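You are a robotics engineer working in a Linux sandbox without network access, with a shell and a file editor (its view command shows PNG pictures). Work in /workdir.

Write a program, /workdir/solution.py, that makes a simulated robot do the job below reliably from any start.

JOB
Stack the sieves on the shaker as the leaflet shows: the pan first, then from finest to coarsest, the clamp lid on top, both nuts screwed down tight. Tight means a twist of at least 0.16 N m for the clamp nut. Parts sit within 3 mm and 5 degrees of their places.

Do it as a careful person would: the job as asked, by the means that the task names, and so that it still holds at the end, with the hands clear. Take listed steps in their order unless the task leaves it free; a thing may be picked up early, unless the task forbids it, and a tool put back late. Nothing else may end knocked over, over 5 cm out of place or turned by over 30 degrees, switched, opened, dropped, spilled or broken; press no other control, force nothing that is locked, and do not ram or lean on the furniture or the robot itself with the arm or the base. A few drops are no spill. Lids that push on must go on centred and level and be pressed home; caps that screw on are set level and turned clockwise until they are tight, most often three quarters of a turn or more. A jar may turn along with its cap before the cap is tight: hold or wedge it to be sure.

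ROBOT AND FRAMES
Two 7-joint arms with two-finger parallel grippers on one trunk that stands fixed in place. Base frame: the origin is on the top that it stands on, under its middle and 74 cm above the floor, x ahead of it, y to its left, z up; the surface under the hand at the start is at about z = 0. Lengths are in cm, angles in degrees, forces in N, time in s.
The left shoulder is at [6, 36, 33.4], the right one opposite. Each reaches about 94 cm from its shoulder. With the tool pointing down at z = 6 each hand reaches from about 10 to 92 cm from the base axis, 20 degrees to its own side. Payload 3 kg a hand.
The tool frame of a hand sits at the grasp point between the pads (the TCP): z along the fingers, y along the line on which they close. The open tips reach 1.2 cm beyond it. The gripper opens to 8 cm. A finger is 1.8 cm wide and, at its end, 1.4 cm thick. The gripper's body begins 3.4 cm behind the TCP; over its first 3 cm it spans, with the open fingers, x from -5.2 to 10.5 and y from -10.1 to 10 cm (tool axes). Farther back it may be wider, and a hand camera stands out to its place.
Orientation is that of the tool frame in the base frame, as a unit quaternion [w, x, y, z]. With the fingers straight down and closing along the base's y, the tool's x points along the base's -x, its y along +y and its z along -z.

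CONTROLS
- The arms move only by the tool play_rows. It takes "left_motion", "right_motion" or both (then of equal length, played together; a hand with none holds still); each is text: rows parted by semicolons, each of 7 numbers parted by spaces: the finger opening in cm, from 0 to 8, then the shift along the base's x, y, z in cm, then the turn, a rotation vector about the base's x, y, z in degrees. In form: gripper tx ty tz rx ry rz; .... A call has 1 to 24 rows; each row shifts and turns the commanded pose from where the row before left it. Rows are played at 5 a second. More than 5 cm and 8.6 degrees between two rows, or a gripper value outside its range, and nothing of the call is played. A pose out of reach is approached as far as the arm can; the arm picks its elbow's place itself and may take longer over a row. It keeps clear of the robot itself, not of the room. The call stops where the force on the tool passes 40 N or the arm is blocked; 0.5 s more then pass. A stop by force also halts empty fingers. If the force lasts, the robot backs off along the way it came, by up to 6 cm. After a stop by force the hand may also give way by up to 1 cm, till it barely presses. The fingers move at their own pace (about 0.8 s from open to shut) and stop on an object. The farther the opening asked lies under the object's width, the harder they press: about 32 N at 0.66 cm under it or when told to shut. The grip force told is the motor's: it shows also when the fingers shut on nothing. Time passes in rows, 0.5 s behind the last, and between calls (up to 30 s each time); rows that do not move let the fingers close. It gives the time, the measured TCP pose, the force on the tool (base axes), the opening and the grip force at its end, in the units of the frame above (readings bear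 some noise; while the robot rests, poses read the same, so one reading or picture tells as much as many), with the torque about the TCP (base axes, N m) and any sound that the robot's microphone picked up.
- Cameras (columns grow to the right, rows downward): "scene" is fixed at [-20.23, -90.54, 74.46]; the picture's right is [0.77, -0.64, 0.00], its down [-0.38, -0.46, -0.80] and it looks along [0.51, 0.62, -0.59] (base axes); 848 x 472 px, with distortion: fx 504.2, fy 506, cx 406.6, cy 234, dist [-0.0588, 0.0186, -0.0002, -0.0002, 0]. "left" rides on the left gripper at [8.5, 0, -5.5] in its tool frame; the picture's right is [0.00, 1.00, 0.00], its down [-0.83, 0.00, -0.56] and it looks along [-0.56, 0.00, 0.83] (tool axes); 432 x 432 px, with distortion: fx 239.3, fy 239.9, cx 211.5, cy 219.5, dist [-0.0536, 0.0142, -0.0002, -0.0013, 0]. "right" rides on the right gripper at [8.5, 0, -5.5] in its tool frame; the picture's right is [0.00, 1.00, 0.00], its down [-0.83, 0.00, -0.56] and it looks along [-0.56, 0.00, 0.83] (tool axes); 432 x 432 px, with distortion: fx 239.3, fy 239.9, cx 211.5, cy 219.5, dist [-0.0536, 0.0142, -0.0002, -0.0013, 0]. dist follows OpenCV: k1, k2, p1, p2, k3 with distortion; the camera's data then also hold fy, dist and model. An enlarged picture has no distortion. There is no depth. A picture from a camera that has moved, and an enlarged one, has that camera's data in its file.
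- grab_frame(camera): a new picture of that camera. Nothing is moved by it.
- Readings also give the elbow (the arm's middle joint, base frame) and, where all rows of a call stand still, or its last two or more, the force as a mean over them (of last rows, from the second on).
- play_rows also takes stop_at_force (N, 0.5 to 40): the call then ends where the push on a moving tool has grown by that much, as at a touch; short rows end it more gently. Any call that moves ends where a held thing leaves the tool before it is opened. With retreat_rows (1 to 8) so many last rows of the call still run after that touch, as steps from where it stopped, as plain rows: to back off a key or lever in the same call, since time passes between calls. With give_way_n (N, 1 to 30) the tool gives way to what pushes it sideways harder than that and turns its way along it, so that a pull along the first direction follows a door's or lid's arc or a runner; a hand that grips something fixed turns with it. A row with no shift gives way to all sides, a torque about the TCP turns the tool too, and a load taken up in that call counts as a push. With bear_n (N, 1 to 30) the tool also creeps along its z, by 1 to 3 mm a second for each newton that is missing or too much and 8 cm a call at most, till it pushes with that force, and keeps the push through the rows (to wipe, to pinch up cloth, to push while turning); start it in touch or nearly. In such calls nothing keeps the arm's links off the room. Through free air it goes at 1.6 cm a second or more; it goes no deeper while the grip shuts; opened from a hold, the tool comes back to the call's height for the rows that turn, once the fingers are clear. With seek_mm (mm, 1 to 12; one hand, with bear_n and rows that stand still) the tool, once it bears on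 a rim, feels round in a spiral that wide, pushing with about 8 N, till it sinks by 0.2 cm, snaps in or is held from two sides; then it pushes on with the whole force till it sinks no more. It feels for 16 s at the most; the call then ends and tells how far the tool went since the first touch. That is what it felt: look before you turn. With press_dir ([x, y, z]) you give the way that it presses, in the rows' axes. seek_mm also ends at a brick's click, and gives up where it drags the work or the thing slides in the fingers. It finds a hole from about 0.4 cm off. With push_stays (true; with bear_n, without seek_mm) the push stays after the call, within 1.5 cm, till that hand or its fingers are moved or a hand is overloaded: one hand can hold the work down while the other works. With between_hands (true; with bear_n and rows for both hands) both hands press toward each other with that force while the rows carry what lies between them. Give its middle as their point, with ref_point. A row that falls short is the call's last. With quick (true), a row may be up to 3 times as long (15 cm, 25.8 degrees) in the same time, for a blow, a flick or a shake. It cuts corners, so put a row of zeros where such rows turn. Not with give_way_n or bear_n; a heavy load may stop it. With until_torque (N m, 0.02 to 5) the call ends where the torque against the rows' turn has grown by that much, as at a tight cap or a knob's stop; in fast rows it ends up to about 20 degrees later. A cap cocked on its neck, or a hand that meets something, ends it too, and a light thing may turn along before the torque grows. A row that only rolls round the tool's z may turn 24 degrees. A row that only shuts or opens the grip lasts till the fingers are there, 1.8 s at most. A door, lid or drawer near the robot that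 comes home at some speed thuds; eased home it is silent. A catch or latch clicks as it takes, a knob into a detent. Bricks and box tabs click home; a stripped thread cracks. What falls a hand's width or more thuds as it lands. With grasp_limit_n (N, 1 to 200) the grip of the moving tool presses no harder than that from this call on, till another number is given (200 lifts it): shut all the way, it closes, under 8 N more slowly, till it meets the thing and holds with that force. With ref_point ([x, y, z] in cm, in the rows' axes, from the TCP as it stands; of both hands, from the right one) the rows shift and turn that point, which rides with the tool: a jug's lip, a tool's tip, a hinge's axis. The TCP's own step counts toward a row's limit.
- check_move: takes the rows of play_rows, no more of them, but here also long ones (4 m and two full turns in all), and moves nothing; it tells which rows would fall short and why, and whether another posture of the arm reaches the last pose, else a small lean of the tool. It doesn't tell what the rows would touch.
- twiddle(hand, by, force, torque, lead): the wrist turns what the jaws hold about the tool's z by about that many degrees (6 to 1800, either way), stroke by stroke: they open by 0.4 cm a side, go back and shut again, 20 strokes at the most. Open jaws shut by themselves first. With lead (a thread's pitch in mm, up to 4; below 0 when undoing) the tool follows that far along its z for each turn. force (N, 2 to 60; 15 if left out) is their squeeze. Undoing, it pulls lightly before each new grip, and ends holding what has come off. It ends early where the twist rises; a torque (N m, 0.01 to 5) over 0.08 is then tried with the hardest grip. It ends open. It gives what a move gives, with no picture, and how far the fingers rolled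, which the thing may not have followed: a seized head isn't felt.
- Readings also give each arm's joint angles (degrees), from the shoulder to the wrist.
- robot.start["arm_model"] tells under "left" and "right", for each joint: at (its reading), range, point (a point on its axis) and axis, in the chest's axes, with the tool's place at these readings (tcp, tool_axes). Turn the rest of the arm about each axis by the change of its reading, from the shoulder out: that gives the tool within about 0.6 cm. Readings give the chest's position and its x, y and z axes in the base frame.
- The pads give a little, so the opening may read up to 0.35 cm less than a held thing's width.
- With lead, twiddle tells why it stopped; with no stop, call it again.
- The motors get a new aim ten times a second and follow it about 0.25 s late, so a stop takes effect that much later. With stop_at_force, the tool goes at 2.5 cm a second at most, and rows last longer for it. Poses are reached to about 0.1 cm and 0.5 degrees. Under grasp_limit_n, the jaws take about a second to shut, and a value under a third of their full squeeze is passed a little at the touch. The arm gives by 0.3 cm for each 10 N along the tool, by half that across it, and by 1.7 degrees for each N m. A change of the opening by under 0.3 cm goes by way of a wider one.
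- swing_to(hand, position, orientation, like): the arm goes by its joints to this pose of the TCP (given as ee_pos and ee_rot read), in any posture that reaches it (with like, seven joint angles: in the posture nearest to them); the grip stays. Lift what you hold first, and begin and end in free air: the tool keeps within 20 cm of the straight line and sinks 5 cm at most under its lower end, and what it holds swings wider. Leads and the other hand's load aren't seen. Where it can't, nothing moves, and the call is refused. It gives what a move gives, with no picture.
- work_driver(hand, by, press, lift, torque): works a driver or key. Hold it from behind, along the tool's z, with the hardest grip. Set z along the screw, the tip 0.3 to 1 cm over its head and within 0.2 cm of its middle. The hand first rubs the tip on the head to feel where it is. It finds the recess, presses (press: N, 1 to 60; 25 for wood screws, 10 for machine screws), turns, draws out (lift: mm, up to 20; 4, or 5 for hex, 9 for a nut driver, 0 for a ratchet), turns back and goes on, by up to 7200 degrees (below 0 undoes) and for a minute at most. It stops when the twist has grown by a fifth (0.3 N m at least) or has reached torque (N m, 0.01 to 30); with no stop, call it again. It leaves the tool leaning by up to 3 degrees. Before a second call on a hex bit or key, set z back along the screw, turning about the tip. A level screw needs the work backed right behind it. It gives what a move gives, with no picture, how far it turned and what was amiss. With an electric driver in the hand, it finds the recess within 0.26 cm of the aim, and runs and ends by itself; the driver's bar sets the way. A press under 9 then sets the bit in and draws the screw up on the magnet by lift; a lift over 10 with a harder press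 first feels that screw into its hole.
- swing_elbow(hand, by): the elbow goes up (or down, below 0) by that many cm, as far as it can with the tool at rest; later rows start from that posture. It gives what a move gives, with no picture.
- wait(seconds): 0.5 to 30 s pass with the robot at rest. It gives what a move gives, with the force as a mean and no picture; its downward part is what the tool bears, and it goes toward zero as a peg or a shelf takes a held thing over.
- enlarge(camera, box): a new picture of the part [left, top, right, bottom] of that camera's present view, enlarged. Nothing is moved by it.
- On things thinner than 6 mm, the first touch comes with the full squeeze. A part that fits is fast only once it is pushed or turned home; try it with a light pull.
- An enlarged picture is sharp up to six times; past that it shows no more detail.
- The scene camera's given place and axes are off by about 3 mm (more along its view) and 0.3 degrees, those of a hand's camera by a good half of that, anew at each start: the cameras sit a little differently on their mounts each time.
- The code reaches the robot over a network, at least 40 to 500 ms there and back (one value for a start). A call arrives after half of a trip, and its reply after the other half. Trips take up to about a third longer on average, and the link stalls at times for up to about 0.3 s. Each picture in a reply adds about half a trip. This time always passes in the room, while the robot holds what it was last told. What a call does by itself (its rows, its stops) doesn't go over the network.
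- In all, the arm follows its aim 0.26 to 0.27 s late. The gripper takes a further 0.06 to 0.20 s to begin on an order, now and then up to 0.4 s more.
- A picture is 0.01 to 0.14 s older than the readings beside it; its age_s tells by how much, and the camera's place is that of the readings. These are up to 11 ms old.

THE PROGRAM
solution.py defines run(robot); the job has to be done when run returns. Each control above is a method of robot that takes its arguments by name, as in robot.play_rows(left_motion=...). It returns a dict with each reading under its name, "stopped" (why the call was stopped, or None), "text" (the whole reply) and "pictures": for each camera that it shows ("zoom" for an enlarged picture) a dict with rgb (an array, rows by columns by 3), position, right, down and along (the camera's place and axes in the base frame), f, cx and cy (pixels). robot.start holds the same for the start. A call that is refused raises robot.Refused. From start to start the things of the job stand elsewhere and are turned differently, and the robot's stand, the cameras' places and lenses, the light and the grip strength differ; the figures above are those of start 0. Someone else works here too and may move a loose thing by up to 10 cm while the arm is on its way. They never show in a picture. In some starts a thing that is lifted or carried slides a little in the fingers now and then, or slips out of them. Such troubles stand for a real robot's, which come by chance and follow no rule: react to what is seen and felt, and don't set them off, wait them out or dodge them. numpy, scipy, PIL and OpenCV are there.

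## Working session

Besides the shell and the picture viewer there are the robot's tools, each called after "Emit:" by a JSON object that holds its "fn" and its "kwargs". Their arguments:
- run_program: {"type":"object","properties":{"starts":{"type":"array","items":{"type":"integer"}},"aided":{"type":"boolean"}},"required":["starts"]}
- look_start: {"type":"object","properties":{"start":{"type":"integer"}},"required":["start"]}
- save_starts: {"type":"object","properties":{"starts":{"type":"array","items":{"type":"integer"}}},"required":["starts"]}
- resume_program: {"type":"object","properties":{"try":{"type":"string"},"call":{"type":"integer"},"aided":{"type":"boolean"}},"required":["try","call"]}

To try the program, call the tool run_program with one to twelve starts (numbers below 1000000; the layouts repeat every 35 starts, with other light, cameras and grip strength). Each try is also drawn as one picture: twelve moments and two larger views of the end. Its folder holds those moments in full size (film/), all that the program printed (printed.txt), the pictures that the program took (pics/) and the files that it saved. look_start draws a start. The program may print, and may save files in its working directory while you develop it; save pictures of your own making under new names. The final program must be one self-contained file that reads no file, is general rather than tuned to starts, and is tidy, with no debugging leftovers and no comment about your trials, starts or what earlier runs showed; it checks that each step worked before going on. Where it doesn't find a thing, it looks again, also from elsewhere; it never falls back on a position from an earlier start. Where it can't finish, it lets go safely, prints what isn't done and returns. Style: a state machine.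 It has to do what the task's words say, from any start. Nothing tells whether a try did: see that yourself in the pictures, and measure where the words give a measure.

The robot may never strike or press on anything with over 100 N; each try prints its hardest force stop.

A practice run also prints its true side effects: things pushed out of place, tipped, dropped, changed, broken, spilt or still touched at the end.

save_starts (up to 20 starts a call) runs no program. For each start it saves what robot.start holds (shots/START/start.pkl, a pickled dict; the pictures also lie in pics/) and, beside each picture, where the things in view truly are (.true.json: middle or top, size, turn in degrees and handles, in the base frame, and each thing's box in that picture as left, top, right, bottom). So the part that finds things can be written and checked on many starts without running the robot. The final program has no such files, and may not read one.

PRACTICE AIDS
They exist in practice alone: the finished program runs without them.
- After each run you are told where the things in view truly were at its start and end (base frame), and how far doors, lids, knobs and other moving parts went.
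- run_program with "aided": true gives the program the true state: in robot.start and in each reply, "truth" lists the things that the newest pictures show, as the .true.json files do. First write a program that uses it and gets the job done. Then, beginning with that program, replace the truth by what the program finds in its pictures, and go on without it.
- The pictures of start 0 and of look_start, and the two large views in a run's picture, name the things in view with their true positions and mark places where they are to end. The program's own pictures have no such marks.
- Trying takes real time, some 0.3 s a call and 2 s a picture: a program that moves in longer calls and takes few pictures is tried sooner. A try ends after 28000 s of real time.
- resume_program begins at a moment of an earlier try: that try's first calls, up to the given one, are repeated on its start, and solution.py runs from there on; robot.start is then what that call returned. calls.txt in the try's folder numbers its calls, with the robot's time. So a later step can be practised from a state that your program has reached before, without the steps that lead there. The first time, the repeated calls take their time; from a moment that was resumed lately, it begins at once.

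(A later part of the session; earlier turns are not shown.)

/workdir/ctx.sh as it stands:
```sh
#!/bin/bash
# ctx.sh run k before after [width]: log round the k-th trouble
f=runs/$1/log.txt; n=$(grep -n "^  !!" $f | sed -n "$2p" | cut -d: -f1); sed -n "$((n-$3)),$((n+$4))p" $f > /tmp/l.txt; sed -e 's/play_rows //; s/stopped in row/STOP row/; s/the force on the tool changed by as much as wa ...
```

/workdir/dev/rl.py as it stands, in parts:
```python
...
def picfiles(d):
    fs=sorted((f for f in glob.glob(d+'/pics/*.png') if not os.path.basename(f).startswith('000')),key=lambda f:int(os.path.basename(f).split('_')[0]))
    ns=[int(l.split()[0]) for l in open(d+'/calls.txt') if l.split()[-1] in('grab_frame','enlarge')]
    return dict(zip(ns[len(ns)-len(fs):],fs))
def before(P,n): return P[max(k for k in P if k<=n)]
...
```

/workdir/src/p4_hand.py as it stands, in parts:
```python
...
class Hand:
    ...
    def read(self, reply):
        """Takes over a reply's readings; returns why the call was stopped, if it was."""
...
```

Emit:
{"fn": "run_program", "kwargs": {"starts": [130,116,117,101,133,108,134,111,106,107,137,165]}}

```text
start 130: the program ran to its end; ended at 1267 s after 611 calls; force stops 0; side effects: none; picture: runs/045_start130/film.png
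truly, at the start (base frame, cm): sieve pan middle [14.8, -20.4, 1.9], turned 5.0 degrees; finest sieve middle [18.5, 49.8, 1.9], turned -61.0 degrees; fine sieve middle [35.7, -19.1, 1.9], turned -95.0 degrees; coarse sieve middle [23.0, 28.2, 1.9], turned 152.0 degrees; coarsest sieve middle [28.2, -34.6, 1.9], turned 173.0 degrees; clamp lid middle [41.3, 45.0, 2.1], turned 104.0 degrees; clamp nut middle [50.6, -24.0, 1.0], turned -144.0 degrees; clamp nut middle [7.1, -4.7, 1.0], turned -177.0 degrees; leaflet middle [60.0, 2.3, 13.3], turned -92.0 degrees
truly, at the end (base frame, cm): sieve pan middle [30.1, 4.9, 7.2], turned -65.0 degrees; finest sieve middle [30.1, 5.0, 10.2], turned -68.0 degrees; fine sieve middle [30.1, 5.0, 13.2], turned -75.0 degrees; coarse sieve middle [30.1, 5.0, 16.2], turned 113.0 degrees; coarsest sieve middle [30.1, 5.0, 19.2], turned 117.0 degrees; clamp lid middle [30.1, 5.0, 22.4], turned -90.0 degrees; clamp nut middle [30.0, 13.6, 23.4], turned -84.0 degrees; clamp nut middle [30.0, -4.0, 23.4], turned -100.0 degrees
The stack is built and clamped.

start 116: the program ran to its end; ended at 1261 s after 683 calls; force stops 0; side effects: none; picture: runs/045_start116/film.png
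truly, at the start (base frame, cm): sieve pan middle [26.2, -13.3, 1.9], turned 31.0 degrees; finest sieve middle [23.5, 38.4, 1.9], turned 85.0 degrees; fine sieve middle [54.1, -18.5, 1.9], turned -175.0 degrees; coarse sieve middle [10.0, 17.9, 1.9], turned 48.0 degrees; coarsest sieve middle [32.2, -32.7, 1.9], turned 172.0 degrees; clamp lid middle [40.7, 34.5, 2.1], turned 89.0 degrees; clamp nut middle [11.0, -9.1, 1.0], turned -153.0 degrees; clamp nut middle [44.4, 3.4, 1.0], turned 50.0 degrees; leaflet middle [60.0, 15.3, 13.3], turned -87.0 degrees
truly, at the end (base frame, cm): sieve pan middle [30.0, 4.9, 7.2], turned 55.0 degrees; finest sieve middle [30.0, 5.0, 10.2], turned 64.0 degrees; fine sieve middle [30.0, 5.0, 13.2], turned 114.0 degrees; coarse sieve middle [30.0, 4.9, 16.2], turned 88.0 degrees; coarsest sieve middle [30.1, 4.9, 19.2], turned 102.0 degrees; clamp lid middle [30.1, 4.9, 22.4], turned -90.0 degrees; clamp nut middle [30.2, 13.9, 23.4], turned 28.0 degrees; clamp nut middle [30.1, -3.9, 23.4], turned -44.0 degrees
GRASP: the pan is not where it was
The stack is built and clamped.

start 117: the program ran to its end; ended at 1306 s after 711 calls; force stops 0; side effects: none; picture: runs/045_start117/film.png
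truly, at the start (base frame, cm): sieve pan middle [17.0, -10.5, 1.9], turned -65.0 degrees; finest sieve middle [21.2, 41.4, 1.9], turned -86.0 degrees; fine sieve middle [48.8, -30.1, 1.9], turned -61.0 degrees; coarse sieve middle [15.5, 23.5, 1.9], turned 105.0 degrees; clamp lid middle [49.1, 43.0, 2.1], turned -87.0 degrees; clamp nut middle [47.7, -44.8, 1.0], turned -39.0 degrees; leaflet middle [67.6, 4.1, 13.3], turned -90.0 degrees
truly, at the end (base frame, cm): sieve pan middle [35.0, 4.9, 7.2], turned -142.0 degrees; finest sieve middle [35.0, 5.0, 10.2], turned 88.0 degrees; fine sieve middle [35.0, 5.0, 13.2], turned 112.0 degrees; coarse sieve middle [35.0, 5.0, 16.2], turned -170.0 degrees; coarsest sieve middle [35.0, 4.9, 19.2], turned -52.0 degrees; clamp lid middle [35.1, 4.9, 22.4], turned 90.0 degrees; clamp nut middle [35.0, 13.6, 23.4], turned -100.0 degrees; clamp nut middle [35.1, -4.0, 23.4], turned -64.0 degrees
CARRY: the left hand did not get through: the held thing left the tool
GRASP: the right hand did not get through: the held thing left the tool
GRASP: the sieve with wires 5.6 mm apart is not where it was
The stack is built and clamped.

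start 101: the program ran to its end; ended at 1028 s after 548 calls; force stops 0; side effects: none; picture: runs/045_start101/film.png
truly, at the start (base frame, cm): sieve pan middle [36.2, -12.9, 1.9], turned 103.0 degrees; finest sieve middle [27.9, 52.8, 1.9], turned 39.0 degrees; fine sieve middle [15.3, 7.4, 1.9], turned -84.0 degrees; coarse sieve middle [22.1, 32.2, 1.9], turned 104.0 degrees; coarsest sieve middle [31.0, -32.2, 1.9], turned -32.0 degrees; clamp lid middle [60.0, 48.6, 2.1], turned -84.0 degrees; clamp nut middle [34.6, -0.2, 1.0], turned 173.0 degrees; clamp nut middle [59.3, -17.9, 1.0], turned 4.0 degrees; leaflet middle [56.0, 10.7, 13.3], turned -85.0 degrees
truly, at the end (base frame, cm): sieve pan middle [35.0, 15.0, 7.2], turned -147.0 degrees; finest sieve middle [35.0, 15.0, 10.2], turned -15.0 degrees; fine sieve middle [35.1, 15.0, 13.2], turned 12.0 degrees; coarse sieve middle [35.0, 14.9, 16.2], turned 114.0 degrees; coarsest sieve middle [35.0, 15.0, 19.2], turned -102.0 degrees; clamp lid middle [34.9, 15.0, 22.4], turned 90.0 degrees; clamp nut middle [34.9, 23.6, 23.4], turned -120.0 degrees; clamp nut middle [35.2, 6.2, 23.4], turned -7.0 degrees
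The stack is built and clamped.

start 133: the program ran to its end; ended at 1161 s after 653 calls; force stops 0; side effects: none; picture: runs/045_start133/film.png
truly, at the start (base frame, cm): sieve pan middle [18.4, -12.6, 1.9], turned 58.0 degrees; fine sieve middle [37.4, -14.7, 1.9], turned -94.0 degrees; coarse sieve middle [26.8, 29.8, 1.9], turned 83.0 degrees; coarsest sieve middle [25.7, -41.7, 1.9], turned -175.0 degrees; clamp lid middle [43.1, 38.3, 2.1], turned 91.0 degrees; clamp nut middle [34.1, -29.1, 1.0], turned 136.0 degrees; clamp nut middle [43.4, 3.7, 1.0], turned 98.0 degrees; leaflet middle [59.4, 5.0, 13.3], turned -91.0 degrees
truly, at the end (base frame, cm): sieve pan middle [30.0, 9.9, 7.2], turned -141.0 degrees; finest sieve middle [30.0, 9.9, 10.2], turned -21.0 degrees; fine sieve middle [30.0, 10.0, 13.2], turned 46.0 degrees; coarse sieve middle [30.0, 10.0, 16.2], turned 104.0 degrees; coarsest sieve middle [30.0, 10.0, 19.2], turned -41.0 degrees; clamp lid middle [30.1, 10.0, 22.4], turned -90.0 degrees; clamp nut middle [30.1, 18.7, 23.4], turned -44.0 degrees; clamp nut middle [29.9, 1.1, 23.4], turned -136.0 degrees
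CALIBRATE: the right hand did not get through: it fell short
The stack is built and clamped.

start 108: the program ran to its end; ended at 1304 s after 540 calls; force stops 0; side effects: none; picture: runs/045_start108/film.png
truly, at the start (base frame, cm): sieve pan middle [18.8, -3.1, 1.9], turned -27.0 degrees; finest sieve middle [17.3, 52.0, 1.9], turned -67.0 degrees; fine sieve middle [38.1, -24.6, 1.9], turned -44.0 degrees; coarse sieve middle [22.3, 29.8, 1.9], turned -177.0 degrees; coarsest sieve middle [48.8, 6.9, 1.9], turned 166.0 degrees; clamp lid middle [42.6, 41.8, 2.1], turned -73.0 degrees; clamp nut middle [44.0, -9.7, 1.0], turned -82.0 degrees; clamp nut middle [33.9, -10.0, 1.0], turned -27.0 degrees; leaflet middle [66.7, 15.0, 13.3], turned -90.0 degrees
truly, at the end (base frame, cm): sieve pan middle [35.0, 14.9, 7.2], turned 84.0 degrees; finest sieve middle [35.0, 15.0, 10.2], turned -111.0 degrees; fine sieve middle [35.0, 15.1, 13.2], turned -156.0 degrees; coarse sieve middle [35.0, 15.0, 16.2], turned -76.0 degrees; coarsest sieve middle [35.0, 15.0, 19.2], turned -98.0 degrees; clamp lid middle [35.0, 15.0, 22.4], turned -90.0 degrees; clamp nut middle [35.2, 23.9, 23.4], turned 25.0 degrees; clamp nut middle [35.2, 6.3, 23.4], turned 28.0 degrees
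The stack is built and clamped.

start 134: the program ran to its end; ended at 660 s after 489 calls; force stops 0; side effects: none; picture: runs/045_start134/film.png
truly, at the start (base frame, cm): sieve pan middle [20.1, 7.7, 1.9], turned -102.0 degrees; finest sieve middle [15.4, 53.3, 1.9], turned -104.0 degrees; fine sieve middle [42.4, -15.8, 1.9], turned 141.0 degrees; coarse sieve middle [22.8, 35.3, 1.9], turned -49.0 degrees; coarsest sieve middle [19.6, -11.6, 1.9], turned -22.0 degrees; clamp lid middle [43.0, 40.7, 2.1], turned -82.0 degrees; clamp nut middle [49.0, -3.1, 1.0], turned -51.0 degrees; clamp nut middle [32.4, -29.3, 1.0], turned 88.0 degrees; leaflet middle [66.4, 13.5, 13.3], turned -88.0 degrees
truly, at the end (base frame, cm): sieve pan middle [35.0, 15.1, 7.2], turned -21.0 degrees; finest sieve middle [35.0, 15.1, 10.2], turned -37.0 degrees; fine sieve middle [35.0, 15.0, 13.2], turned -150.0 degrees; coarse sieve middle [35.1, 14.9, 16.2], turned 30.0 degrees; coarsest sieve middle [35.0, 14.9, 19.2], turned 28.0 degrees; clamp lid middle [35.1, 15.0, 22.4], turned -90.0 degrees; clamp nut middle [34.8, 23.9, 24.1], turned 153.0 degrees; clamp nut middle [32.4, -29.3, 1.0], turned 88.0 degrees
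CARRY: the nut does not lie in the fingers as it should
RECOVER: there is no room to put the nut down
RECOVER: there is no room to put the nut down
RECOVER: there is no room to put the nut down
RECOVER: there is no room to put the nut down
RECOVER: there is no room to put the nut down
RECOVER: there is no room to put the nut down
RECOVER: there is no room to put the nut down
RECOVER: there is no room to put the nut down
RECOVER: there is no room to put the nut down
RECOVER: there is no room to put the nut down
RECOVER: there is no room to put the nut down
RECOVER: there is no room to put the nut down
RECOVER: there is no room to put the nut down
RECOVER: there is no room to put the nut down
Not done: the first nut, the second nut

start 111: the program ran to its end; ended at 1352 s after 590 calls; force stops 0; side effects: none; picture: runs/045_start111/film.png
truly, at the start (base frame, cm): sieve pan middle [16.0, 2.9, 1.9], turned -48.0 degrees; fine sieve middle [31.9, -27.6, 1.9], turned -121.0 degrees; coarse sieve middle [27.7, 43.8, 1.9], turned 56.0 degrees; coarsest sieve middle [14.6, -17.4, 1.9], turned -145.0 degrees; clamp lid middle [49.5, 47.6, 2.1], turned -89.0 degrees; clamp nut middle [31.1, -15.3, 1.0], turned 46.0 degrees; clamp nut middle [52.5, -17.5, 1.0], turned -167.0 degrees; leaflet middle [52.6, 9.7, 13.3], turned -84.0 degrees
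truly, at the end (base frame, cm): sieve pan middle [30.0, 19.9, 7.2], turned 3.0 degrees; finest sieve middle [30.0, 20.0, 10.2], turned -108.0 degrees; fine sieve middle [30.0, 20.0, 13.2], turned 170.0 degrees; coarse sieve middle [30.1, 20.0, 16.2], turned 36.0 degrees; coarsest sieve middle [30.1, 20.0, 19.2], turned 110.0 degrees; clamp lid middle [30.0, 20.1, 22.4], turned 90.0 degrees; clamp nut middle [29.8, 28.7, 23.4], turned -155.0 degrees; clamp nut middle [30.0, 11.4, 23.4], turned 105.0 degrees
CARRY: the left hand did not get through: the held thing left the tool
CARRY: the nut does not lie in the fingers as it should
SET_DOWN: the right hand did not get through: the force on the tool changed by as much as was asked
The stack is built and clamped.

start 106: the program ran to its end; ended at 1120 s after 556 calls; force stops 0; side effects: none; picture: runs/045_start106/film.png
truly, at the start (base frame, cm): sieve pan middle [22.6, -5.8, 1.9], turned -95.0 degrees; finest sieve middle [18.5, 51.0, 1.9], turned -80.0 degrees; fine sieve middle [37.6, -12.4, 1.9], turned -55.0 degrees; coarse sieve middle [18.4, 23.3, 1.9], turned -46.0 degrees; coarsest sieve middle [20.9, -24.9, 1.9], turned 92.0 degrees; clamp lid middle [36.5, 47.0, 2.1], turned -90.0 degrees; clamp nut middle [47.6, 1.3, 1.0], turned -125.0 degrees; clamp nut middle [51.3, -26.2, 1.0], turned 109.0 degrees; leaflet middle [67.1, 14.3, 13.3], turned -91.0 degrees
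truly, at the end (base frame, cm): sieve pan middle [35.0, 15.0, 7.2], turned -44.0 degrees; finest sieve middle [35.1, 14.9, 10.2], turned 163.0 degrees; fine sieve middle [35.0, 15.0, 13.2], turned 100.0 degrees; coarse sieve middle [35.1, 15.0, 16.2], turned 40.0 degrees; coarsest sieve middle [35.1, 14.9, 19.2], turned 24.0 degrees; clamp lid middle [35.0, 14.9, 22.4], turned -90.0 degrees; clamp nut middle [34.8, 23.8, 23.4], turned 168.0 degrees; clamp nut middle [35.1, 6.4, 23.4], turned 64.0 degrees
The stack is built and clamped.

start 107: the program ran to its end; ended at 1064 s after 537 calls; force stops 0; side effects: none; picture: runs/045_start107/film.png
truly, at the start (base frame, cm): sieve pan middle [32.3, -12.9, 1.9], turned 56.0 degrees; finest sieve middle [19.9, 41.9, 1.9], turned 110.0 degrees; fine sieve middle [47.4, -20.5, 1.9], turned 82.0 degrees; coarse sieve middle [14.9, 22.3, 1.9], turned -95.0 degrees; coarsest sieve middle [27.3, -37.7, 1.9], turned 162.0 degrees; clamp lid middle [44.8, 26.0, 2.1], turned -58.0 degrees; clamp nut middle [38.7, -38.9, 1.0], turned 44.0 degrees; clamp nut middle [45.8, -3.1, 1.0], turned 170.0 degrees; leaflet middle [66.9, 5.0, 13.3], turned -90.0 degrees
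truly, at the end (base frame, cm): sieve pan middle [35.0, 4.9, 7.2], turned 36.0 degrees; finest sieve middle [35.0, 5.0, 10.2], turned 13.0 degrees; fine sieve middle [35.0, 5.1, 13.2], turned 12.0 degrees; coarse sieve middle [35.0, 5.0, 16.2], turned -5.0 degrees; coarsest sieve middle [35.0, 5.0, 19.2], turned 142.0 degrees; clamp lid middle [35.0, 4.9, 22.4], turned -90.0 degrees; clamp nut middle [35.2, -3.8, 23.4], turned 8.0 degrees; clamp nut middle [34.8, 13.8, 23.4], turned -171.0 degrees
The stack is built and clamped.

start 137: the program ran to its end; ended at 1113 s after 548 calls; force stops 0; side effects: none; picture: runs/045_start137/film.png
truly, at the start (base frame, cm): sieve pan middle [17.6, 8.4, 1.9], turned 4.0 degrees; finest sieve middle [30.2, 57.8, 1.9], turned -58.0 degrees; fine sieve middle [32.1, -5.4, 1.9], turned -86.0 degrees; coarse sieve middle [23.7, 35.8, 1.9], turned 30.0 degrees; coarsest sieve middle [18.7, -18.9, 1.9], turned -9.0 degrees; clamp lid middle [50.4, 53.0, 2.1], turned -139.0 degrees; clamp nut middle [54.3, -13.7, 1.0], turned -122.0 degrees; clamp nut middle [44.6, -30.5, 1.0], turned 18.0 degrees; leaflet middle [62.9, 12.8, 13.3], turned -87.0 degrees
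truly, at the end (base frame, cm): sieve pan middle [35.0, 14.9, 7.2], turned 99.0 degrees; finest sieve middle [35.0, 14.9, 10.2], turned -98.0 degrees; fine sieve middle [35.0, 14.9, 13.2], turned -4.0 degrees; coarse sieve middle [35.0, 14.9, 16.2], turned 48.0 degrees; coarsest sieve middle [35.0, 14.8, 19.2], turned -111.0 degrees; clamp lid middle [35.0, 14.9, 22.4], turned -90.0 degrees; clamp nut middle [34.9, 23.6, 23.4], turned -120.0 degrees; clamp nut middle [35.1, 6.1, 23.4], turned -44.0 degrees
The stack is built and clamped.

start 165: the program ran to its end; ended at 1154 s after 581 calls; force stops 0; side effects: none; picture: runs/045_start165/film.png
truly, at the start (base frame, cm): sieve pan middle [14.7, -20.4, 1.9], turned 5.0 degrees; finest sieve middle [18.5, 49.8, 1.9], turned -61.0 degrees; fine sieve middle [35.7, -19.2, 1.9], turned -95.0 degrees; coarse sieve middle [23.0, 28.2, 1.9], turned 152.0 degrees; coarsest sieve middle [28.2, -34.6, 1.9], turned 173.0 degrees; clamp lid middle [41.3, 45.0, 2.1], turned 104.0 degrees; clamp nut middle [50.6, -24.0, 1.0], turned -144.0 degrees; clamp nut middle [7.1, -4.7, 1.0], turned -177.0 degrees; leaflet middle [60.0, 2.3, 13.3], turned -92.0 degrees
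truly, at the end (base frame, cm): sieve pan middle [30.1, 5.0, 7.2], turned -76.0 degrees; finest sieve middle [30.0, 5.0, 10.2], turned -68.0 degrees; fine sieve middle [30.0, 4.9, 13.2], turned -74.0 degrees; coarse sieve middle [30.1, 5.0, 16.2], turned 113.0 degrees; coarsest sieve middle [30.0, 4.9, 19.2], turned 118.0 degrees; clamp lid middle [30.0, 4.9, 22.4], turned -90.0 degrees; clamp nut middle [30.1, 13.7, 23.4], turned -48.0 degrees; clamp nut middle [30.1, -3.6, 23.4], turned 69.0 degrees
The stack is built and clamped.
```

```bash
cd /workdir && ./ctx.sh 045_start134 1 22 14 230; ls runs/045_start134 | tail -40 | tr '\n' ' '; tail -25 runs/045_start134/log.txt | cut -c1-200
```

```text
 fit aim NUT [48.92 -3.04 0.07] moved [0.02 0. 0.07] tilt 0.1 yaw -123 q 0.69
 #442 592s r {'F': 5} p[48.79,-3.06,2.14] F[0.5,-0.5,0.4] T[-0.01,0.02,-0.02] w5.5 q[20,34,15,126,-21,23,-185]   err [-0.07 -0.04 -0.03] [0.03 0.12 0.07]
 #443 593s r p[48.83,-3.0,1.9] F[1.0,0.4,0.0] T[0.01,0.06,-0.04] w5.5 q[20,34,15,126,-22,22,-185]   err [-0.03 0.02 0.03] [0.03 0.12 0.07]
 #444 595s r p[48.81,-3.02,1.87] F[0.0,-0.5,0.0] T[0.0,-0.04,0.02] w3.71 q[20,34,15,126,-22,22,-185] 
 fit measure_grip NUT [48.86 -3.03 0.03] moved [-0.02 0.07 0.04] tilt 0.6 yaw -123 q 0.65
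 grip [0.03 0.05 1.85] [-0.12 0.04 0.07] w 3.71 score 0
 #447 599s r p[48.99,-3.04,10.91] F[-0.1,0.0,0.5] T[0.01,0.03,0.01] w3.71 q[16,21,21,129,-14,32,-190]   err [ 0.12 -0.03 0.02] [0.09 0.08 0.12]
 fit measure_grip NUT [49.06 -2.94 9.1 ] moved [0. 0.11 0.04] tilt 1.4 yaw -123 q 0.81
 grip [0.03 0.05 1.81] [-0.12 0.04 0.07] w 3.71 score 0
 pick [48.88 -3.09 0. ] r[ -0. -0. -122.6]
CARRY begins after call 449
 #450 603s swing_to r p[46.88,11.71,26.81] F[0.6,0.1,-0.3] T[0.02,-0.02,0.0] w3.71 q[37,14,14,112,-8,47,-112] 
 #451 606s swing_to r p[34.45,22.78,46.1] F[-0.2,0.4,-0.7] T[0.01,0.01,0.03] w3.53 q[54,7,11,95,-2,63,-34] 
 #452 607s swing_to r p[35.01,23.79,28.87] F[0.8,-0.5,-0.2] T[0.01,0.02,0.03] w3.53 q[61,22,3,94,-1,63,-35] 
 fit measure_grip NUT [34.87 23.61 26.98] moved [-0.12 -0.03 -0.03] tilt 0.3 yaw 100 q 0.33
 fit measure_grip NUT [34.9 23.5 28.11] moved [-0.13 0.16 1.07] tilt 17.3 yaw 100 q 0.40
 fit measure_grip NUT [34.91 23.31 27.12] moved [-0.02 -0.65 0.09] tilt 1.0 yaw 100 q 0.38
 fit measure_grip NUT [34.99 23.3 27.88] moved [-0.1 0.26 0.75] tilt 27.0 yaw 100 q 0.59
 grip [0.03 0.05 0.94] [-0.12 0.04 0.07] w 3.53 score 0
 !! carry Trouble('the nut does not lie in the fingers as it should')
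RECOVER begins after call 454
 #456 611s r {'F': 15} p[34.97,23.74,30.89] F[0.7,0.0,-0.4] T[0.0,-0.01,0.04] w3.53 q[61,21,4,93,-1,66,-35]   err [-0.05 -0.03 -0.04] [ 0.07 0.09 -0. ]
 !! recover Trouble('there is no room to put the nut down')
RECOVER begins after call 456
 #458 614s r {'F': 15} p[35.03,23.67,30.96] F[0.0,0.6,-0.3] T[0.02,-0.01,-0.01] w3.53 q[61,21,4,93,-1,66,-35]   err [ 0.07 -0.07 0.03] [ 0.07 0.09 -0. ]
 !! recover Trouble('there is no room to put the nut down')
RECOVER begins after call 458
 #460 617s r {'F': 15} p[35.02,23.68,30.94] F[0.0,-0.1,-0.1] T[-0.02,-0.04,-0.01] w3.53 q[61,21,4,93,-1,66,-35]   err [0. 0. 0.] [0. 0. 0.]
 !! recover Trouble('there is no room to put the nut down')
RECOVER begins after call 460
 #462 619s r {'F': 15} p[35.02,23.68,30.94] F[-0.1,-0.5,-1.1] T[0.01,-0.01,0.0] w3.53 q[61,21,4,93,-1,66,-35] 

st_0291_choose.pkl st_0296_grasp.pkl st_0306_carry.pkl st_0310_seat.pkl st_0322_release.pkl st_0325_check.pkl st_0328_approach.pkl st_0328_choose.pkl st_0333_grasp.pkl st_0345_carry.pkl st_0349_seat.pkl st_0362_release.pkl st_0365_check.pkl st_0368_approach.pkl st_0368_choose.pkl st_0373_grasp.pkl st_0383_carry.pkl st_0388_seat.pkl st_0423_release.pkl st_0426_check.pkl st_0429_approach.pkl st_0429_choose.pkl st_0438_grasp.pkl st_0449_carry.pkl st_0454_recover.pkl st_0456_recover.pkl st_0458_recover.pkl st_0460_recover.pkl st_0462_recover.pkl st_0464_recover.pkl st_0466_recover.pkl st_0468_recover.pkl st_0470_recover.pkl st_0472_recover.pkl st_0474_recover.pkl st_0476_recover.pkl st_0478_recover.pkl st_0480_recover.pkl st_0482_abandon.pkl st_0486_park.pkl   !! recover Trouble('there is no room to put the nut down')
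RECOVER begins after call 476
   #478 641s play_rows r {'stop_at_force': 15} p[35.02, 23.68, 30.94] F[0.9, 0.1, -0.9] T[-0.01, -0.02, -0.03] w3.53 q[61, 21, 4, 93, -1, 66, -35] 
        err [0. 0. 0.] [0. 0. 0.]
  !! recover Trouble('there is no room to put the nut down')
RECOVER begins after call 478
   #480 643s play_rows r {'stop_at_force': 15} p[35.02, 23.67, 30.94] F[0.3, 0.0, -0.8] T[-0.01, 0.01, 0.0] w3.53 q[61, 21, 4, 93, -1, 66, -35] 
        err [ 0.   -0.01  0.  ] [0. 0. 0.]
  !! recover Trouble('there is no room to put the nut down')
RECOVER begins after call 480
   #482 646s play_rows r {'stop_at_force': 15} p[35.02, 23.68, 30.94] F[-0.3, 0.0, -0.7] T[0.02, -0.03, -0.01] w3.53 q[61, 21, 4, 93, -1, 66, -35] 
        err [0. 0. 0.] [0. 0. 0.]
  !! recover Trouble('there is no room to put the nut down')
ABANDON begins after call 482
   #483 650s play_rows r {'stop_at_force': 4} p[35.14, 23.8, 25.71] F[-0.5, -0.3, 1.5] T[0.02, -0.04, -0.01] w3.53 q[61, 24, 4, 97, -2, 59, -35] ["stopped in row 4 (right hand): the force on the tool 
        err [ 0.12  0.12 25.68] [ 0.42 -0.21 -0.16]
   #484 652s play_rows r  p[35.1, 23.78, 25.71] F[0.2, 0.0, -1.0] T[0.0, -0.06, 0.0] w5.5 q[61, 24, 4, 97, -2, 59, -35] 
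   #485 653s play_rows r {'stop_at_force': 6} p[35.14, 23.83, 28.74] F[-0.2, -0.6, 0.4] T[-0.04, -0.01, 0.02] w5.5 q[60, 22, 4, 95, -2, 63, -35] 
        err [0.04 0.05 0.03] [0.16 0.01 0.  ]
   #486 655s play_rows r  p[34.98, 23.69, 34.74] F[0.0, -0.1, 0.0] T[-0.04, 0.0, 0.02] w5.5 q[60, 20, 5, 89, -2, 70, -35] 
        err [-0.16 -0.14  0.  ] [-0.16 -0.01 -0.  ]
PARK begins after call 486
   #487 657s swing_to r  p[47.16, 2.04, 56.73] F[0.7, 0.2, 0.5] T[0.02, -0.02, 0.01] w5.5 q[47, 3, -4, 80, -1, 97, -24] 
   #488 659s swing_to r  p[40.37, -22.34, 73.41] F[0.1, 1.3, 0.2] T[-0.04, 0.0, 0.02] w5.5 q[20, -14, 2, 70, 0, 123, -12] 
   #489 660s swing_to r  p[18.1, -36.01, 81.52] F[1.6, -0.6, -0.3] T[0.0, 0.0, -0.01] w5.5 q[0, -30, 0, 61, 0, 150, 0] 
```

View /workdir/runs/045_start134/film.png

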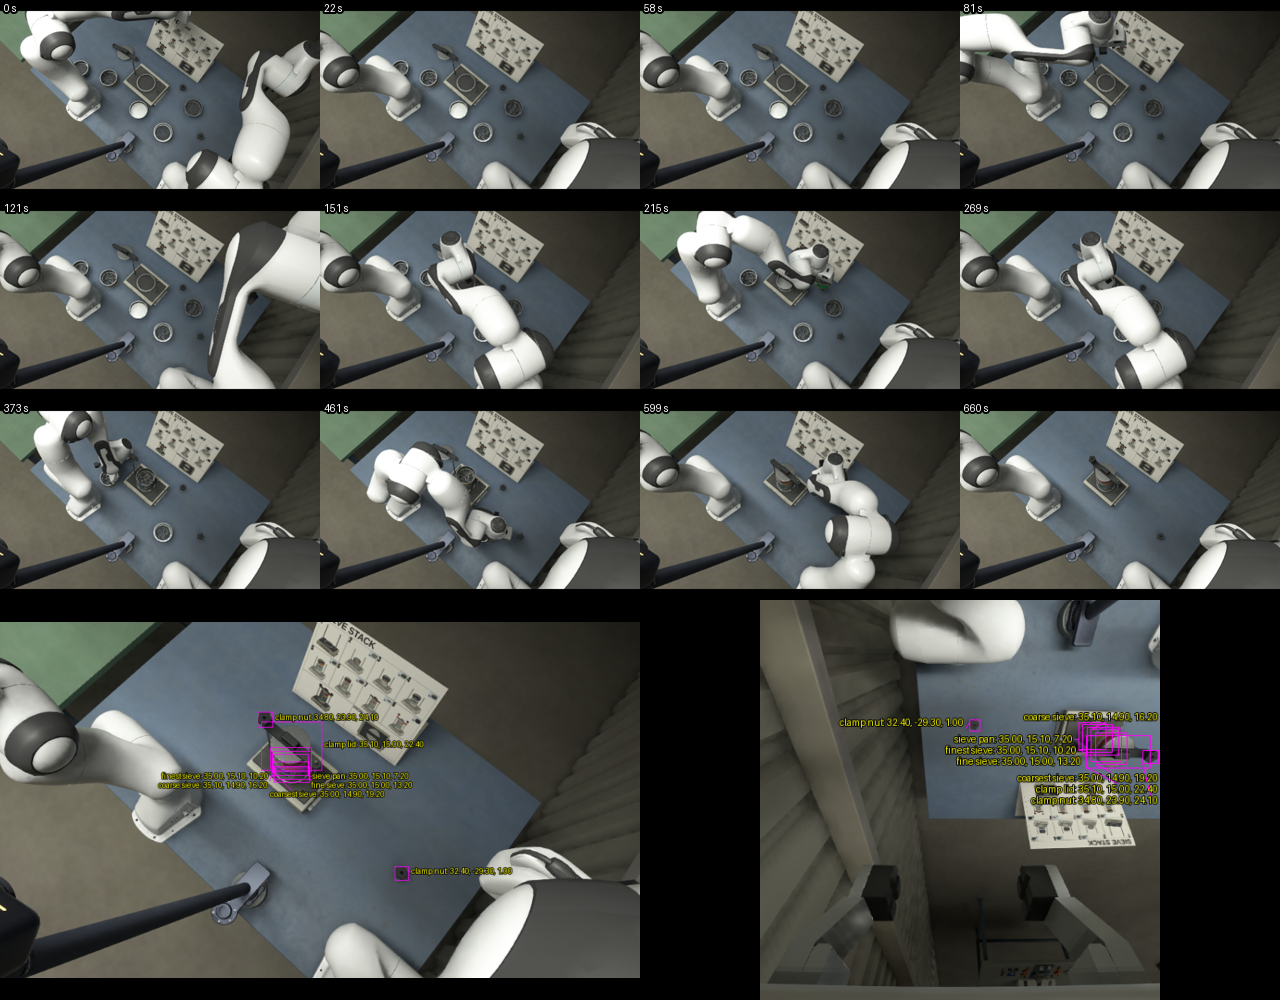

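```bash
cd /workdir && grep -n -B14 -A26 'nut does not lie' runs/045_start111/log.txt | grep -v '^.*err \[' | cut -c1-210 | head -48; ls runs/045_start134/pics | grep png | tail -5; cat dev/rl.py; cat dev/debug.py
```

```text
548-  fit measure_grip NUT [ 31.27 -15.57   8.91] moved [ 0.09 -0.02 -0.01] tilt 0.4 yaw -170 q 0.84
549-  grip [-0.05  0.01  1.96] [0.   0.05 0.25] w 3.74 score 0
550-  pick [ 31.01 -15.48   0.  ] r[  -0.    -0.  -169.4]
551-CARRY begins after call 452
552-   #453 758s swing_to r  p[55.11, -18.14, 34.81] F[-0.1, 0.0, -0.7] T[-0.02, -0.03, -0.03] w3.74 q[24, -5, -4, 122, 0, 63, -11] ['head pan, tilt: [10.9, 65.1]']
553-   #454 761s swing_to r  p[47.97, 8.31, 29.98] F[-0.1, -0.7, 0.2] T[-0.03, 0.01, -0.01] w3.69 q[29, 15, 22, 104, -12, 66, -94] ['head pan, tilt: [10.9, 65.1]']
554-   #455 764s swing_to r  p[30.05, 28.95, 28.77] F[-0.2, -0.3, 0.8] T[-0.01, 0.03, 0.02] w3.53 q[35, 36, 45, 85, -26, 70, -176] ['head pan, tilt: [10.9, 65.1]']
555-  fit measure_grip NUT [30.18 30.01 27.28] moved [0.04 1.12 0.46] tilt 7.1 yaw 80 q 0.38
556-  fit measure_grip NUT [30.18 30.   27.27] moved [-0.02  0.78  0.43] tilt 7.1 yaw 80 q 0.39
557-  fit measure_grip NUT [29.81 28.24 26.36] moved [-0.28 -0.31 -0.5 ] tilt 3.4 yaw 80 q 0.30
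558-  fit measure_grip NUT [30.21 29.23 27.57] moved [-0.05 -0.31  0.65] tilt 26.3 yaw 80 q 0.29
559-  fit measure_grip NUT [30.08 28.35 27.05] moved [0.05 0.12 0.1 ] tilt 19.8 yaw 80 q 0.13
560-  grip [-0.05  0.01  1.96] [0.   0.05 0.25] w 3.53 score 0
561:  !! carry Trouble('the nut does not lie in the fingers as it should')
562-RECOVER begins after call 457
563-   #459 770s play_rows r {'stop_at_force': 15} p[30.01, 28.88, 30.9] F[0.1, 0.0, -0.6] T[-0.02, -0.01, -0.01] w3.53 q[35, 34, 46, 84, -25, 72, -177] ['head pan, tilt: [10.9, 65.1]']
565-CARRY begins after call 459
566-   #460 772s swing_to r  p[29.89, 28.85, 36.91] F[-0.3, 0.5, -0.8] T[0.0, -0.04, 0.0] w3.53 q[38, 32, 44, 77, -22, 79, -179] ['head pan, tilt: [10.9, 65.1]']
567-   #461 777s swing_to r  p[51.99, 11.94, 10.92] F[0.1, -0.7, 0.5] T[-0.02, 0.02, 0.0] w3.53 q[25, 39, 24, 100, -21, 45, -42] ['head pan, tilt: [10.9, 65.1]']
568-  fit measure_grip NUT [52.37 11.13  9.36] moved [ 0.34 -0.87  0.37] tilt 4.9 yaw -80 q 0.34
569-  fit measure_grip NUT [52.28 11.65  9.04] moved [ 0.19 -0.01  0.03] tilt 7.7 yaw -80 q 0.29
570-  fit measure_grip NUT [52.07 12.21  8.9 ] moved [ 0.1  -0.12 -0.13] tilt 5.3 yaw -80 q 0.24
571-  fit measure_grip NUT [52.06 11.43  9.82] moved [-0.1   0.09  0.73] tilt 26.1 yaw -80 q 0.36
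572-  fit measure_grip NUT [51.97 12.64  9.11] moved [ 0.06 -0.01 -0.01] tilt 19.5 yaw -80 q 0.12
573-  grip [-0.05  0.01  1.96] [0. 0. 0.] w 3.53 score 0
574-SET_DOWN begins after call 463
575-   #464 781s play_rows r {'stop_at_force': 6} p[52.04, 11.9, 8.58] F[0.6, -0.3, 0.6] T[0.0, 0.01, -0.01] w3.53 q[26, 42, 23, 100, -22, 43, -41] ['head pan, tilt: [10.9, 65.1]', "stopped in row 2 (right hand
577-  !! set_down Trouble('the right hand did not get through: the force on the tool changed by as much as was asked')
578-RECOVER begins after call 464
579-   #466 786s play_rows r {'stop_at_force': 15} p[52.08, 11.93, 13.14] F[-0.2, -0.4, 0.1] T[0.03, -0.02, 0.02] w3.53 q[24, 37, 24, 100, -20, 48, -42] ['head pan, tilt: [10.9, 65.1]']
581-CARRY begins after call 466
582-   #467 788s swing_to r  p[52.04, 16.02, 10.91] F[-1.2, 0.3, -0.5] T[0.0, -0.01, 0.0] w3.53 q[19, 48, 36, 90, -34, 52, -53] ['head pan, tilt: [10.9, 65.1]']
583-  fit measure_grip NUT [52.62 15.36  9.35] moved [ 0.56 -0.67  0.37] tilt 3.6 yaw -60 q 0.38
584-  fit measure_grip NUT [52.59 15.42  9.31] moved [ 0.36 -0.32  0.3 ] tilt 3.7 yaw -60 q 0.37
585-  fit measure_grip NUT [51.98 16.64  8.62] moved [ 0.09  0.31 -0.4 ] tilt 3.7 yaw -60 q 0.33
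586-  fit measure_grip NUT [52.25 15.57  9.65] moved [-0.15  0.12  0.56] tilt 30.0 yaw -60 q 0.34
587-  fit measure_grip NUT [51.73 16.61  9.12] moved [0. 0. 0.] tilt 19.9 yaw -60 q 0.10
488_right.png
489_zoom.png
494_right.png
498_right.png
503_right.png
import json,glob,os,sys,time,pickle,io,re
exec(''.join(open('/workdir/src/'+f).read() for f in ('p1_base.py','p2_arm.py','p3_vision.py','p4_hand.py','p5_job.py')))
_v=open('/workdir/dev/vlib.py').read(); exec(_v[_v.index('def raw'):])
np.set_printoptions(suppress=True,precision=2,linewidth=200)
_LIE1,_LIE2=NUT_LIES[1:]
class _U(pickle.Unpickler):
    def persistent_load(s,k): return None if k in('robot','none') else globals()[k]
    def find_class(s,m,n): return globals()[n] if n in('Job','Hand','Arm','Pose','Thing','Plan','State','Obstacles') else super().find_class(m,n)
def state(f): return _U(open(f,'rb')).load()
def picfiles(d):
    fs=sorted((f for f in glob.glob(d+'/pics/*.png') if not os.path.basename(f).startswith('000')),key=lambda f:int(os.path.basename(f).split('_')[0]))
    ns=[int(l.split()[0]) for l in open(d+'/calls.txt') if l.split()[-1] in('grab_frame','enlarge')]
    return dict(zip(ns[len(ns)-len(fs):],fs))
def before(P,n): return P[max(k for k in P if k<=n)]
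def ps(p): return '%s r%s'%(p.p,rot_vector(p.r).round(1))


# ================= development logging
import pickle, time
np.set_printoptions(suppress=True, precision=2, linewidth=200)
_LOG = open('log.txt', 'w', buffering=1)
def _log(*a): print(*a, file=_LOG)
def _ps3(p): return '%s r%s' % (p.p.round(2), rot_vector(p.r).round(2))
def _ps(p): return '%s r%s' % (p.p, rot_vector(p.r).round(1))
_N = [0]
class _Robot:
    def __init__(s, r): s._r = r; s.start = r.start; s.Refused = r.Refused
    def __getattr__(s, name):
        f = getattr(s._r, name)
        def g(**k):
            try: r = f(**k)
            except s.Refused as e: _log('   refused', name, np.round(k.get('position', 0), 1), np.round(k.get('like', 0)), str(e)[:300]); raise
            _N[0] += 1
            if name in ('grab_frame', 'enlarge', 'wait'): return r
            h = k.get('hand') or ('left' if 'left_motion' in k else 'right')
            extra = [l for l in r['text'].split('\n') if not l.startswith(('clock', 'left_', 'right_', 'chest', 'left j', 'right j', 'truth', 'stops so far'))]
            opt = {a: b for a, b in k.items() if a not in ('left_motion', 'right_motion', 'position', 'orientation', 'like', 'hand')}
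            _log('   #%d %.0fs %s %s %s p%s F%s T%s w%s q%s %s' % (_N[0], r['clock'], name, h[0], opt or '', r[h + '_ee_pos'], r[h + '_force'], r[h + '_torque'], r[h + '_grip_width'], np.round(r[h + '_joint angles']).astype(int).tolist(), extra or ''))
            return r
        return g
import io, base64, zlib
_LIE1, _LIE2 = NUT_LIES[1:]
class _P(pickle.Pickler):
    def persistent_id(s, o):
        if isinstance(o, _Robot): return 'robot'
        if isinstance(o, Picture): return 'none'
        if isinstance(o, Kind) and o in NUT_LIES[1:]: return '_LIE%d' % NUT_LIES.index(o)
        if isinstance(o, (type, Kind, Shape)):
            for k, v in globals().items():
                if v is o and not k.startswith('_'): return k
def _save(job, name):
    b = io.BytesIO(); _P(b).dump((job, name, _N[0])); open('st_%04d_%s.pkl' % (_N[0], name), 'wb').write(b.getvalue())
def _restore(data, robot):
    class U(pickle.Unpickler):
        def persistent_load(s, k): return robot if k == 'robot' else None if k == 'none' else globals()[k]
    job, name, _N[0] = U(io.BytesIO(data)).load(); return job, name
def _wrap(name):
    f = getattr(Job, name)
    def g(self, *a, **k):
        t = time.time(); _log('%s begins after call %d' % (name.upper(), _N[0])); _save(self, name)
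        try: return f(self, *a, **k)
        except Exception as e: _log('  !!', name, repr(e)); raise
        finally:
            if name == 'survey': _log('  shaker', self.shaker and _ps(self.shaker), 'leaflet', self.leaflet and _ps(self.leaflet), [(t.name, t.pose.p) for t in self.loose])
            if name == 'choose' and self.plan: p = self.plan; _log('  plan', self.thing.name, p.hand.name, 'grip', p.grip.p, 'pick', _ps(p.pick), p.pick_q.round(), 'place', _ps(p.place), p.place_q.round(), '%.1fs' % (time.time() - t))
            if name in ('approach', 'grasp'): _log('  pick', _ps(self.plan.pick))
            if name == 'inspect': _log('  pitches', [round(t.pitch, 3) for t in self.loose if t.kind is SIEVES])
    setattr(Job, name, g)
for _s in State:
    if hasattr(Job, _s.value): _wrap(_s.value)
_fg = Job.measure_grip
def _feel(self, *a, **k):
    r = _fg(self, *a, **k); g = self.grip
    _log('  grip', g.p, rot_vector(g.r @ self.plan.grip.r.T), 'w', self.hand.opening, 'score 0')
    return r
Job.measure_grip = _feel
_fit = fit
def fit(shape, guess, picture, spread, prior, pivot=None):
    import sys
    r = _fit(shape, guess, picture, spread, prior, pivot); f = sys._getframe(1); who = f.f_code.co_name
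    if who == 'locate': who = f.f_back.f_code.co_name
    if who != 'find_fallen_nut': _log('  fit', who, [k for k in ('NUT_ON_SIDE', 'NUT_ON_HEAD', 'NUT', 'LID', 'PAN', 'SIEVE', 'SHAKER') if globals()[k] is shape][0], r[0].p, 'moved', r[0].p - guess.p, 'tilt %.1f' % r[0].tilt, 'yaw %.0f q %.2f' % (r[0].yaw, r[1]))
    return r
_cal = calibrate
def calibrate(views, guess):
    r = _cal(views, guess); _log('  calibration', len(views), r[0].round(3), _ps(r[1]), '%.3f' % r[2]); return r
_RESUME = None
def run(robot):
    if _RESUME:
        job, name = _restore(base64.b64decode(_RESUME), _Robot(robot)); return _resumed(job, State(name))
    Job(_Robot(robot)).run()
def _resumed(job, state): job.run(state)

_mv = Hand.move
def _move(self, target, *a, **k):
    r = _mv(self, target, *a, **k); _log('        err', self.pose.p - target.p, rot_vector(self.pose.r @ target.r.T)); return r
Hand.move = _move
```

```bash
cd /workdir && cat > /tmp/v.py <<'E'
exec(open('dev/rl.py').read())
ims=[]
for d,ns in (('runs/045_start134',(449,454)),('runs/045_start111',(452,457,463))):
    P=picfiles(d)
    for n in ns:
        im=cv2.imread(before(P,n)); print(before(P,n))
        ims.append(cv2.resize(im[250:400,137:287],None,fx=1.7,fy=1.7,interpolation=cv2.INTER_CUBIC))
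cv2.imwrite('v.png',np.hstack(ims))
E
python /tmp/v.py; grep -n -A40 '^SET_DOWN begins after call 4[67]' runs/045_start111/log.txt | grep -v 'err \[' | cut -c1-200 | sed -n '16,60p'; sed -n '/def raw/,$p' dev/vlib.py
```

```text
runs/045_start134/pics/498_right.png
runs/045_start134/pics/503_right.png
runs/045_start111/pics/501_right.png
runs/045_start111/pics/506_right.png
runs/045_start111/pics/512_right.png
592-   #471 797s play_rows r {'stop_at_force': 4} p[51.98, 15.76, 2.02] F[-0.5, 0.2, 0.7] T[0.0, 0.01, -0.03] w3.53 q[22, 57, 31, 88, -37, 46, -52] ['head pan, tilt: [10.9, 65.1]', "stopped in row 12 
594-   #472 799s play_rows r  p[51.98, 15.76, 2.02] F[-0.7, -0.1, -0.3] T[-0.01, -0.02, -0.03] w5.5 q[22, 57, 31, 88, -37, 46, -52] ['head pan, tilt: [10.9, 65.1]']
595-   #473 801s play_rows r {'stop_at_force': 6} p[52.09, 15.68, 5.05] F[0.9, -0.1, 0.7] T[0.02, 0.01, -0.02] w5.5 q[21, 54, 33, 90, -36, 48, -52] ['head pan, tilt: [10.9, 65.1]']
597-   #474 803s play_rows r  p[52.06, 15.72, 11.12] F[0.0, -0.4, -0.4] T[-0.01, -0.01, -0.01] w5.5 q[19, 47, 36, 91, -32, 52, -54] ['head pan, tilt: [10.9, 65.1]']
599-CHOOSE begins after call 474
600-  plan nut right grip [0.  0.  1.9] pick [52. 16.  0.] r[ 0.  0. 12.] [ 19.  48.  36.  90. -34.  53.  37.] place [30.04 28.84 23.93] r[ 0.   0.  60.1] [ 33.  37.  48.  85. -28.  71.   7.] 0.9s
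601-APPROACH begins after call 474
602-   #475 807s swing_to r  p[52.02, 16.04, 10.84] F[-0.1, 0.2, 0.3] T[-0.02, 0.01, 0.01] w5.5 q[21, 47, 34, 91, -31, 51, 36] ['head pan, tilt: [10.9, 65.1]']
603-  fit aim NUT [52.24 15.77  0.  ] moved [ 0.24 -0.23  0.  ] tilt 0.0 yaw -7 q 0.79
604-   #479 814s play_rows r {'stop_at_force': 8} p[52.16, 15.75, 5.42] F[0.0, -0.4, -0.2] T[0.01, 0.06, -0.01] w5.5 q[26, 51, 27, 90, -30, 47, 54] ['head pan, tilt: [10.9, 65.1]']
606-  pick [52.24 15.77  0.  ] r[ 0.   0.  -7.1]
607-GRASP begins after call 479
608-  fit aim NUT [52.21 15.76  0.01] moved [-0.03 -0.    0.01] tilt 0.1 yaw -7 q 0.77
609-   #483 820s play_rows r {'stop_at_force': 5} p[52.12, 15.85, 2.13] F[-0.4, -0.1, -0.7] T[-0.01, -0.03, 0.04] w5.5 q[26, 55, 27, 88, -32, 44, 55] ['head pan, tilt: [10.9, 65.1]']
611-   #484 821s play_rows r  p[52.12, 15.75, 2.05] F[0.2, -0.4, 1.1] T[0.02, 0.0, 0.0] w5.5 q[26, 55, 27, 88, -32, 44, 54] ['head pan, tilt: [10.9, 65.1]']
613-   #485 822s play_rows r  p[52.16, 15.81, 1.88] F[-1.1, 0.8, -0.3] T[0.0, -0.02, 0.01] w5.5 q[26, 56, 27, 88, -32, 44, 55] ['head pan, tilt: [10.9, 65.1]']
615-   #486 824s play_rows r  p[52.16, 15.8, 1.87] F[-1.1, 0.1, 0.2] T[-0.01, 0.03, 0.01] w3.53 q[26, 56, 27, 88, -32, 44, 55] ['head pan, tilt: [10.9, 65.1]']
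616-  fit measure_grip NUT [52.3  15.92 -0.01] moved [ 0.08  0.17 -0.02] tilt 0.8 yaw -7 q 0.70
617-  grip [-0.01 -0.02  1.89] [-0.12  0.07  0.08] w 3.53 score 0
618-   #489 829s play_rows r  p[52.13, 15.54, 10.89] F[0.1, -1.0, -1.0] T[0.04, 0.0, 0.0] w3.51 q[23, 46, 30, 92, -28, 50, 53] ['head pan, tilt: [10.9, 65.1]']
620-  fit measure_grip NUT [52.19 15.71  8.82] moved [-0.02  0.19 -0.18] tilt 1.4 yaw -6 q 0.90
621-  grip [-0.01 -0.02  2.06] [-0.12  0.07  0.08] w 3.51 score 0
622-  pick [52.22 15.77  0.  ] r[ 0.   0.  -6.7]
623-CARRY begins after call 491
624-   #492 834s swing_to r  p[30.01, 28.87, 34.79] F[0.2, 0.3, 0.3] T[0.01, -0.02, 0.0] w3.51 q[32, 36, 53, 79, -29, 79, 7] ['head pan, tilt: [10.9, 65.1]']
625-   #493 835s swing_to r  p[30.01, 28.83, 28.76] F[-0.4, 0.0, -0.8] T[0.01, 0.04, -0.01] w3.51 q[33, 37, 49, 85, -29, 71, 7] ['head pan, tilt: [10.9, 65.1]']
626-  fit measure_grip NUT [29.93 29.01 26.66] moved [-0.16  0.15 -0.06] tilt 0.3 yaw 60 q 0.90
627-  grip [-0.01 -0.02  2.12] [-0.12  0.07  0.08] w 3.51 score 0
628-START_NUT begins after call 495
629-   #496 839s play_rows r {'stop_at_force': 6} p[29.99, 28.79, 27.48] F[0.9, -0.4, -0.7] T[0.02, -0.05, -0.02] w3.51 q[32, 37, 48, 87, -29, 68, 8] ['head pan, tilt: [10.9, 65.1]']
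def raw(path):
    if path.endswith('.png'): path=path[:-4]
    d=json.load(open(path+'.json')); d['rgb']=cv2.imread(path+'.png')[:,:,::-1].copy(); return d
def pic(path,mount=np.zeros(6),opening=8.0):
    p=Picture(raw(path),mount,opening); p.name=path; return p
def draw(p,items,k=2,gain=1.0,mask=True,label=''):
    im=np.clip(((p.image**2-4)/255).clip(0,1)**(1/gain)*255,0,255).astype(np.uint8)[:,:,::-1].copy()
    im=cv2.resize(im,None,fx=k,fy=k,interpolation=cv2.INTER_CUBIC)
    if mask:
        cs,_=cv2.findContours(cv2.resize(p.free,None,fx=k,fy=k,interpolation=cv2.INTER_NEAREST),cv2.RETR_LIST,cv2.CHAIN_APPROX_SIMPLE); cv2.drawContours(im,cs,-1,(255,0,255),1)
    for shape,pose in items:
        pts,_=shape.seen(pose,p)
        for u in p.project(pts): cv2.circle(im,tuple(np.rint(((u+.5)*k-.5)*16).astype(int).tolist()),16,(0,255,0),-1,cv2.LINE_AA,4)
    cv2.putText(im,label,(3,14),0,.5,(0,255,255),1)
    return im
def sheet(ims,cols,out='/workdir/v.png'):
    ims=list(ims)
    while len(ims)%cols: ims.append(ims[0]*0)
    cv2.imwrite(out,np.vstack([np.hstack(ims[i:i+cols]) for i in range(0,len(ims),cols)]))
```

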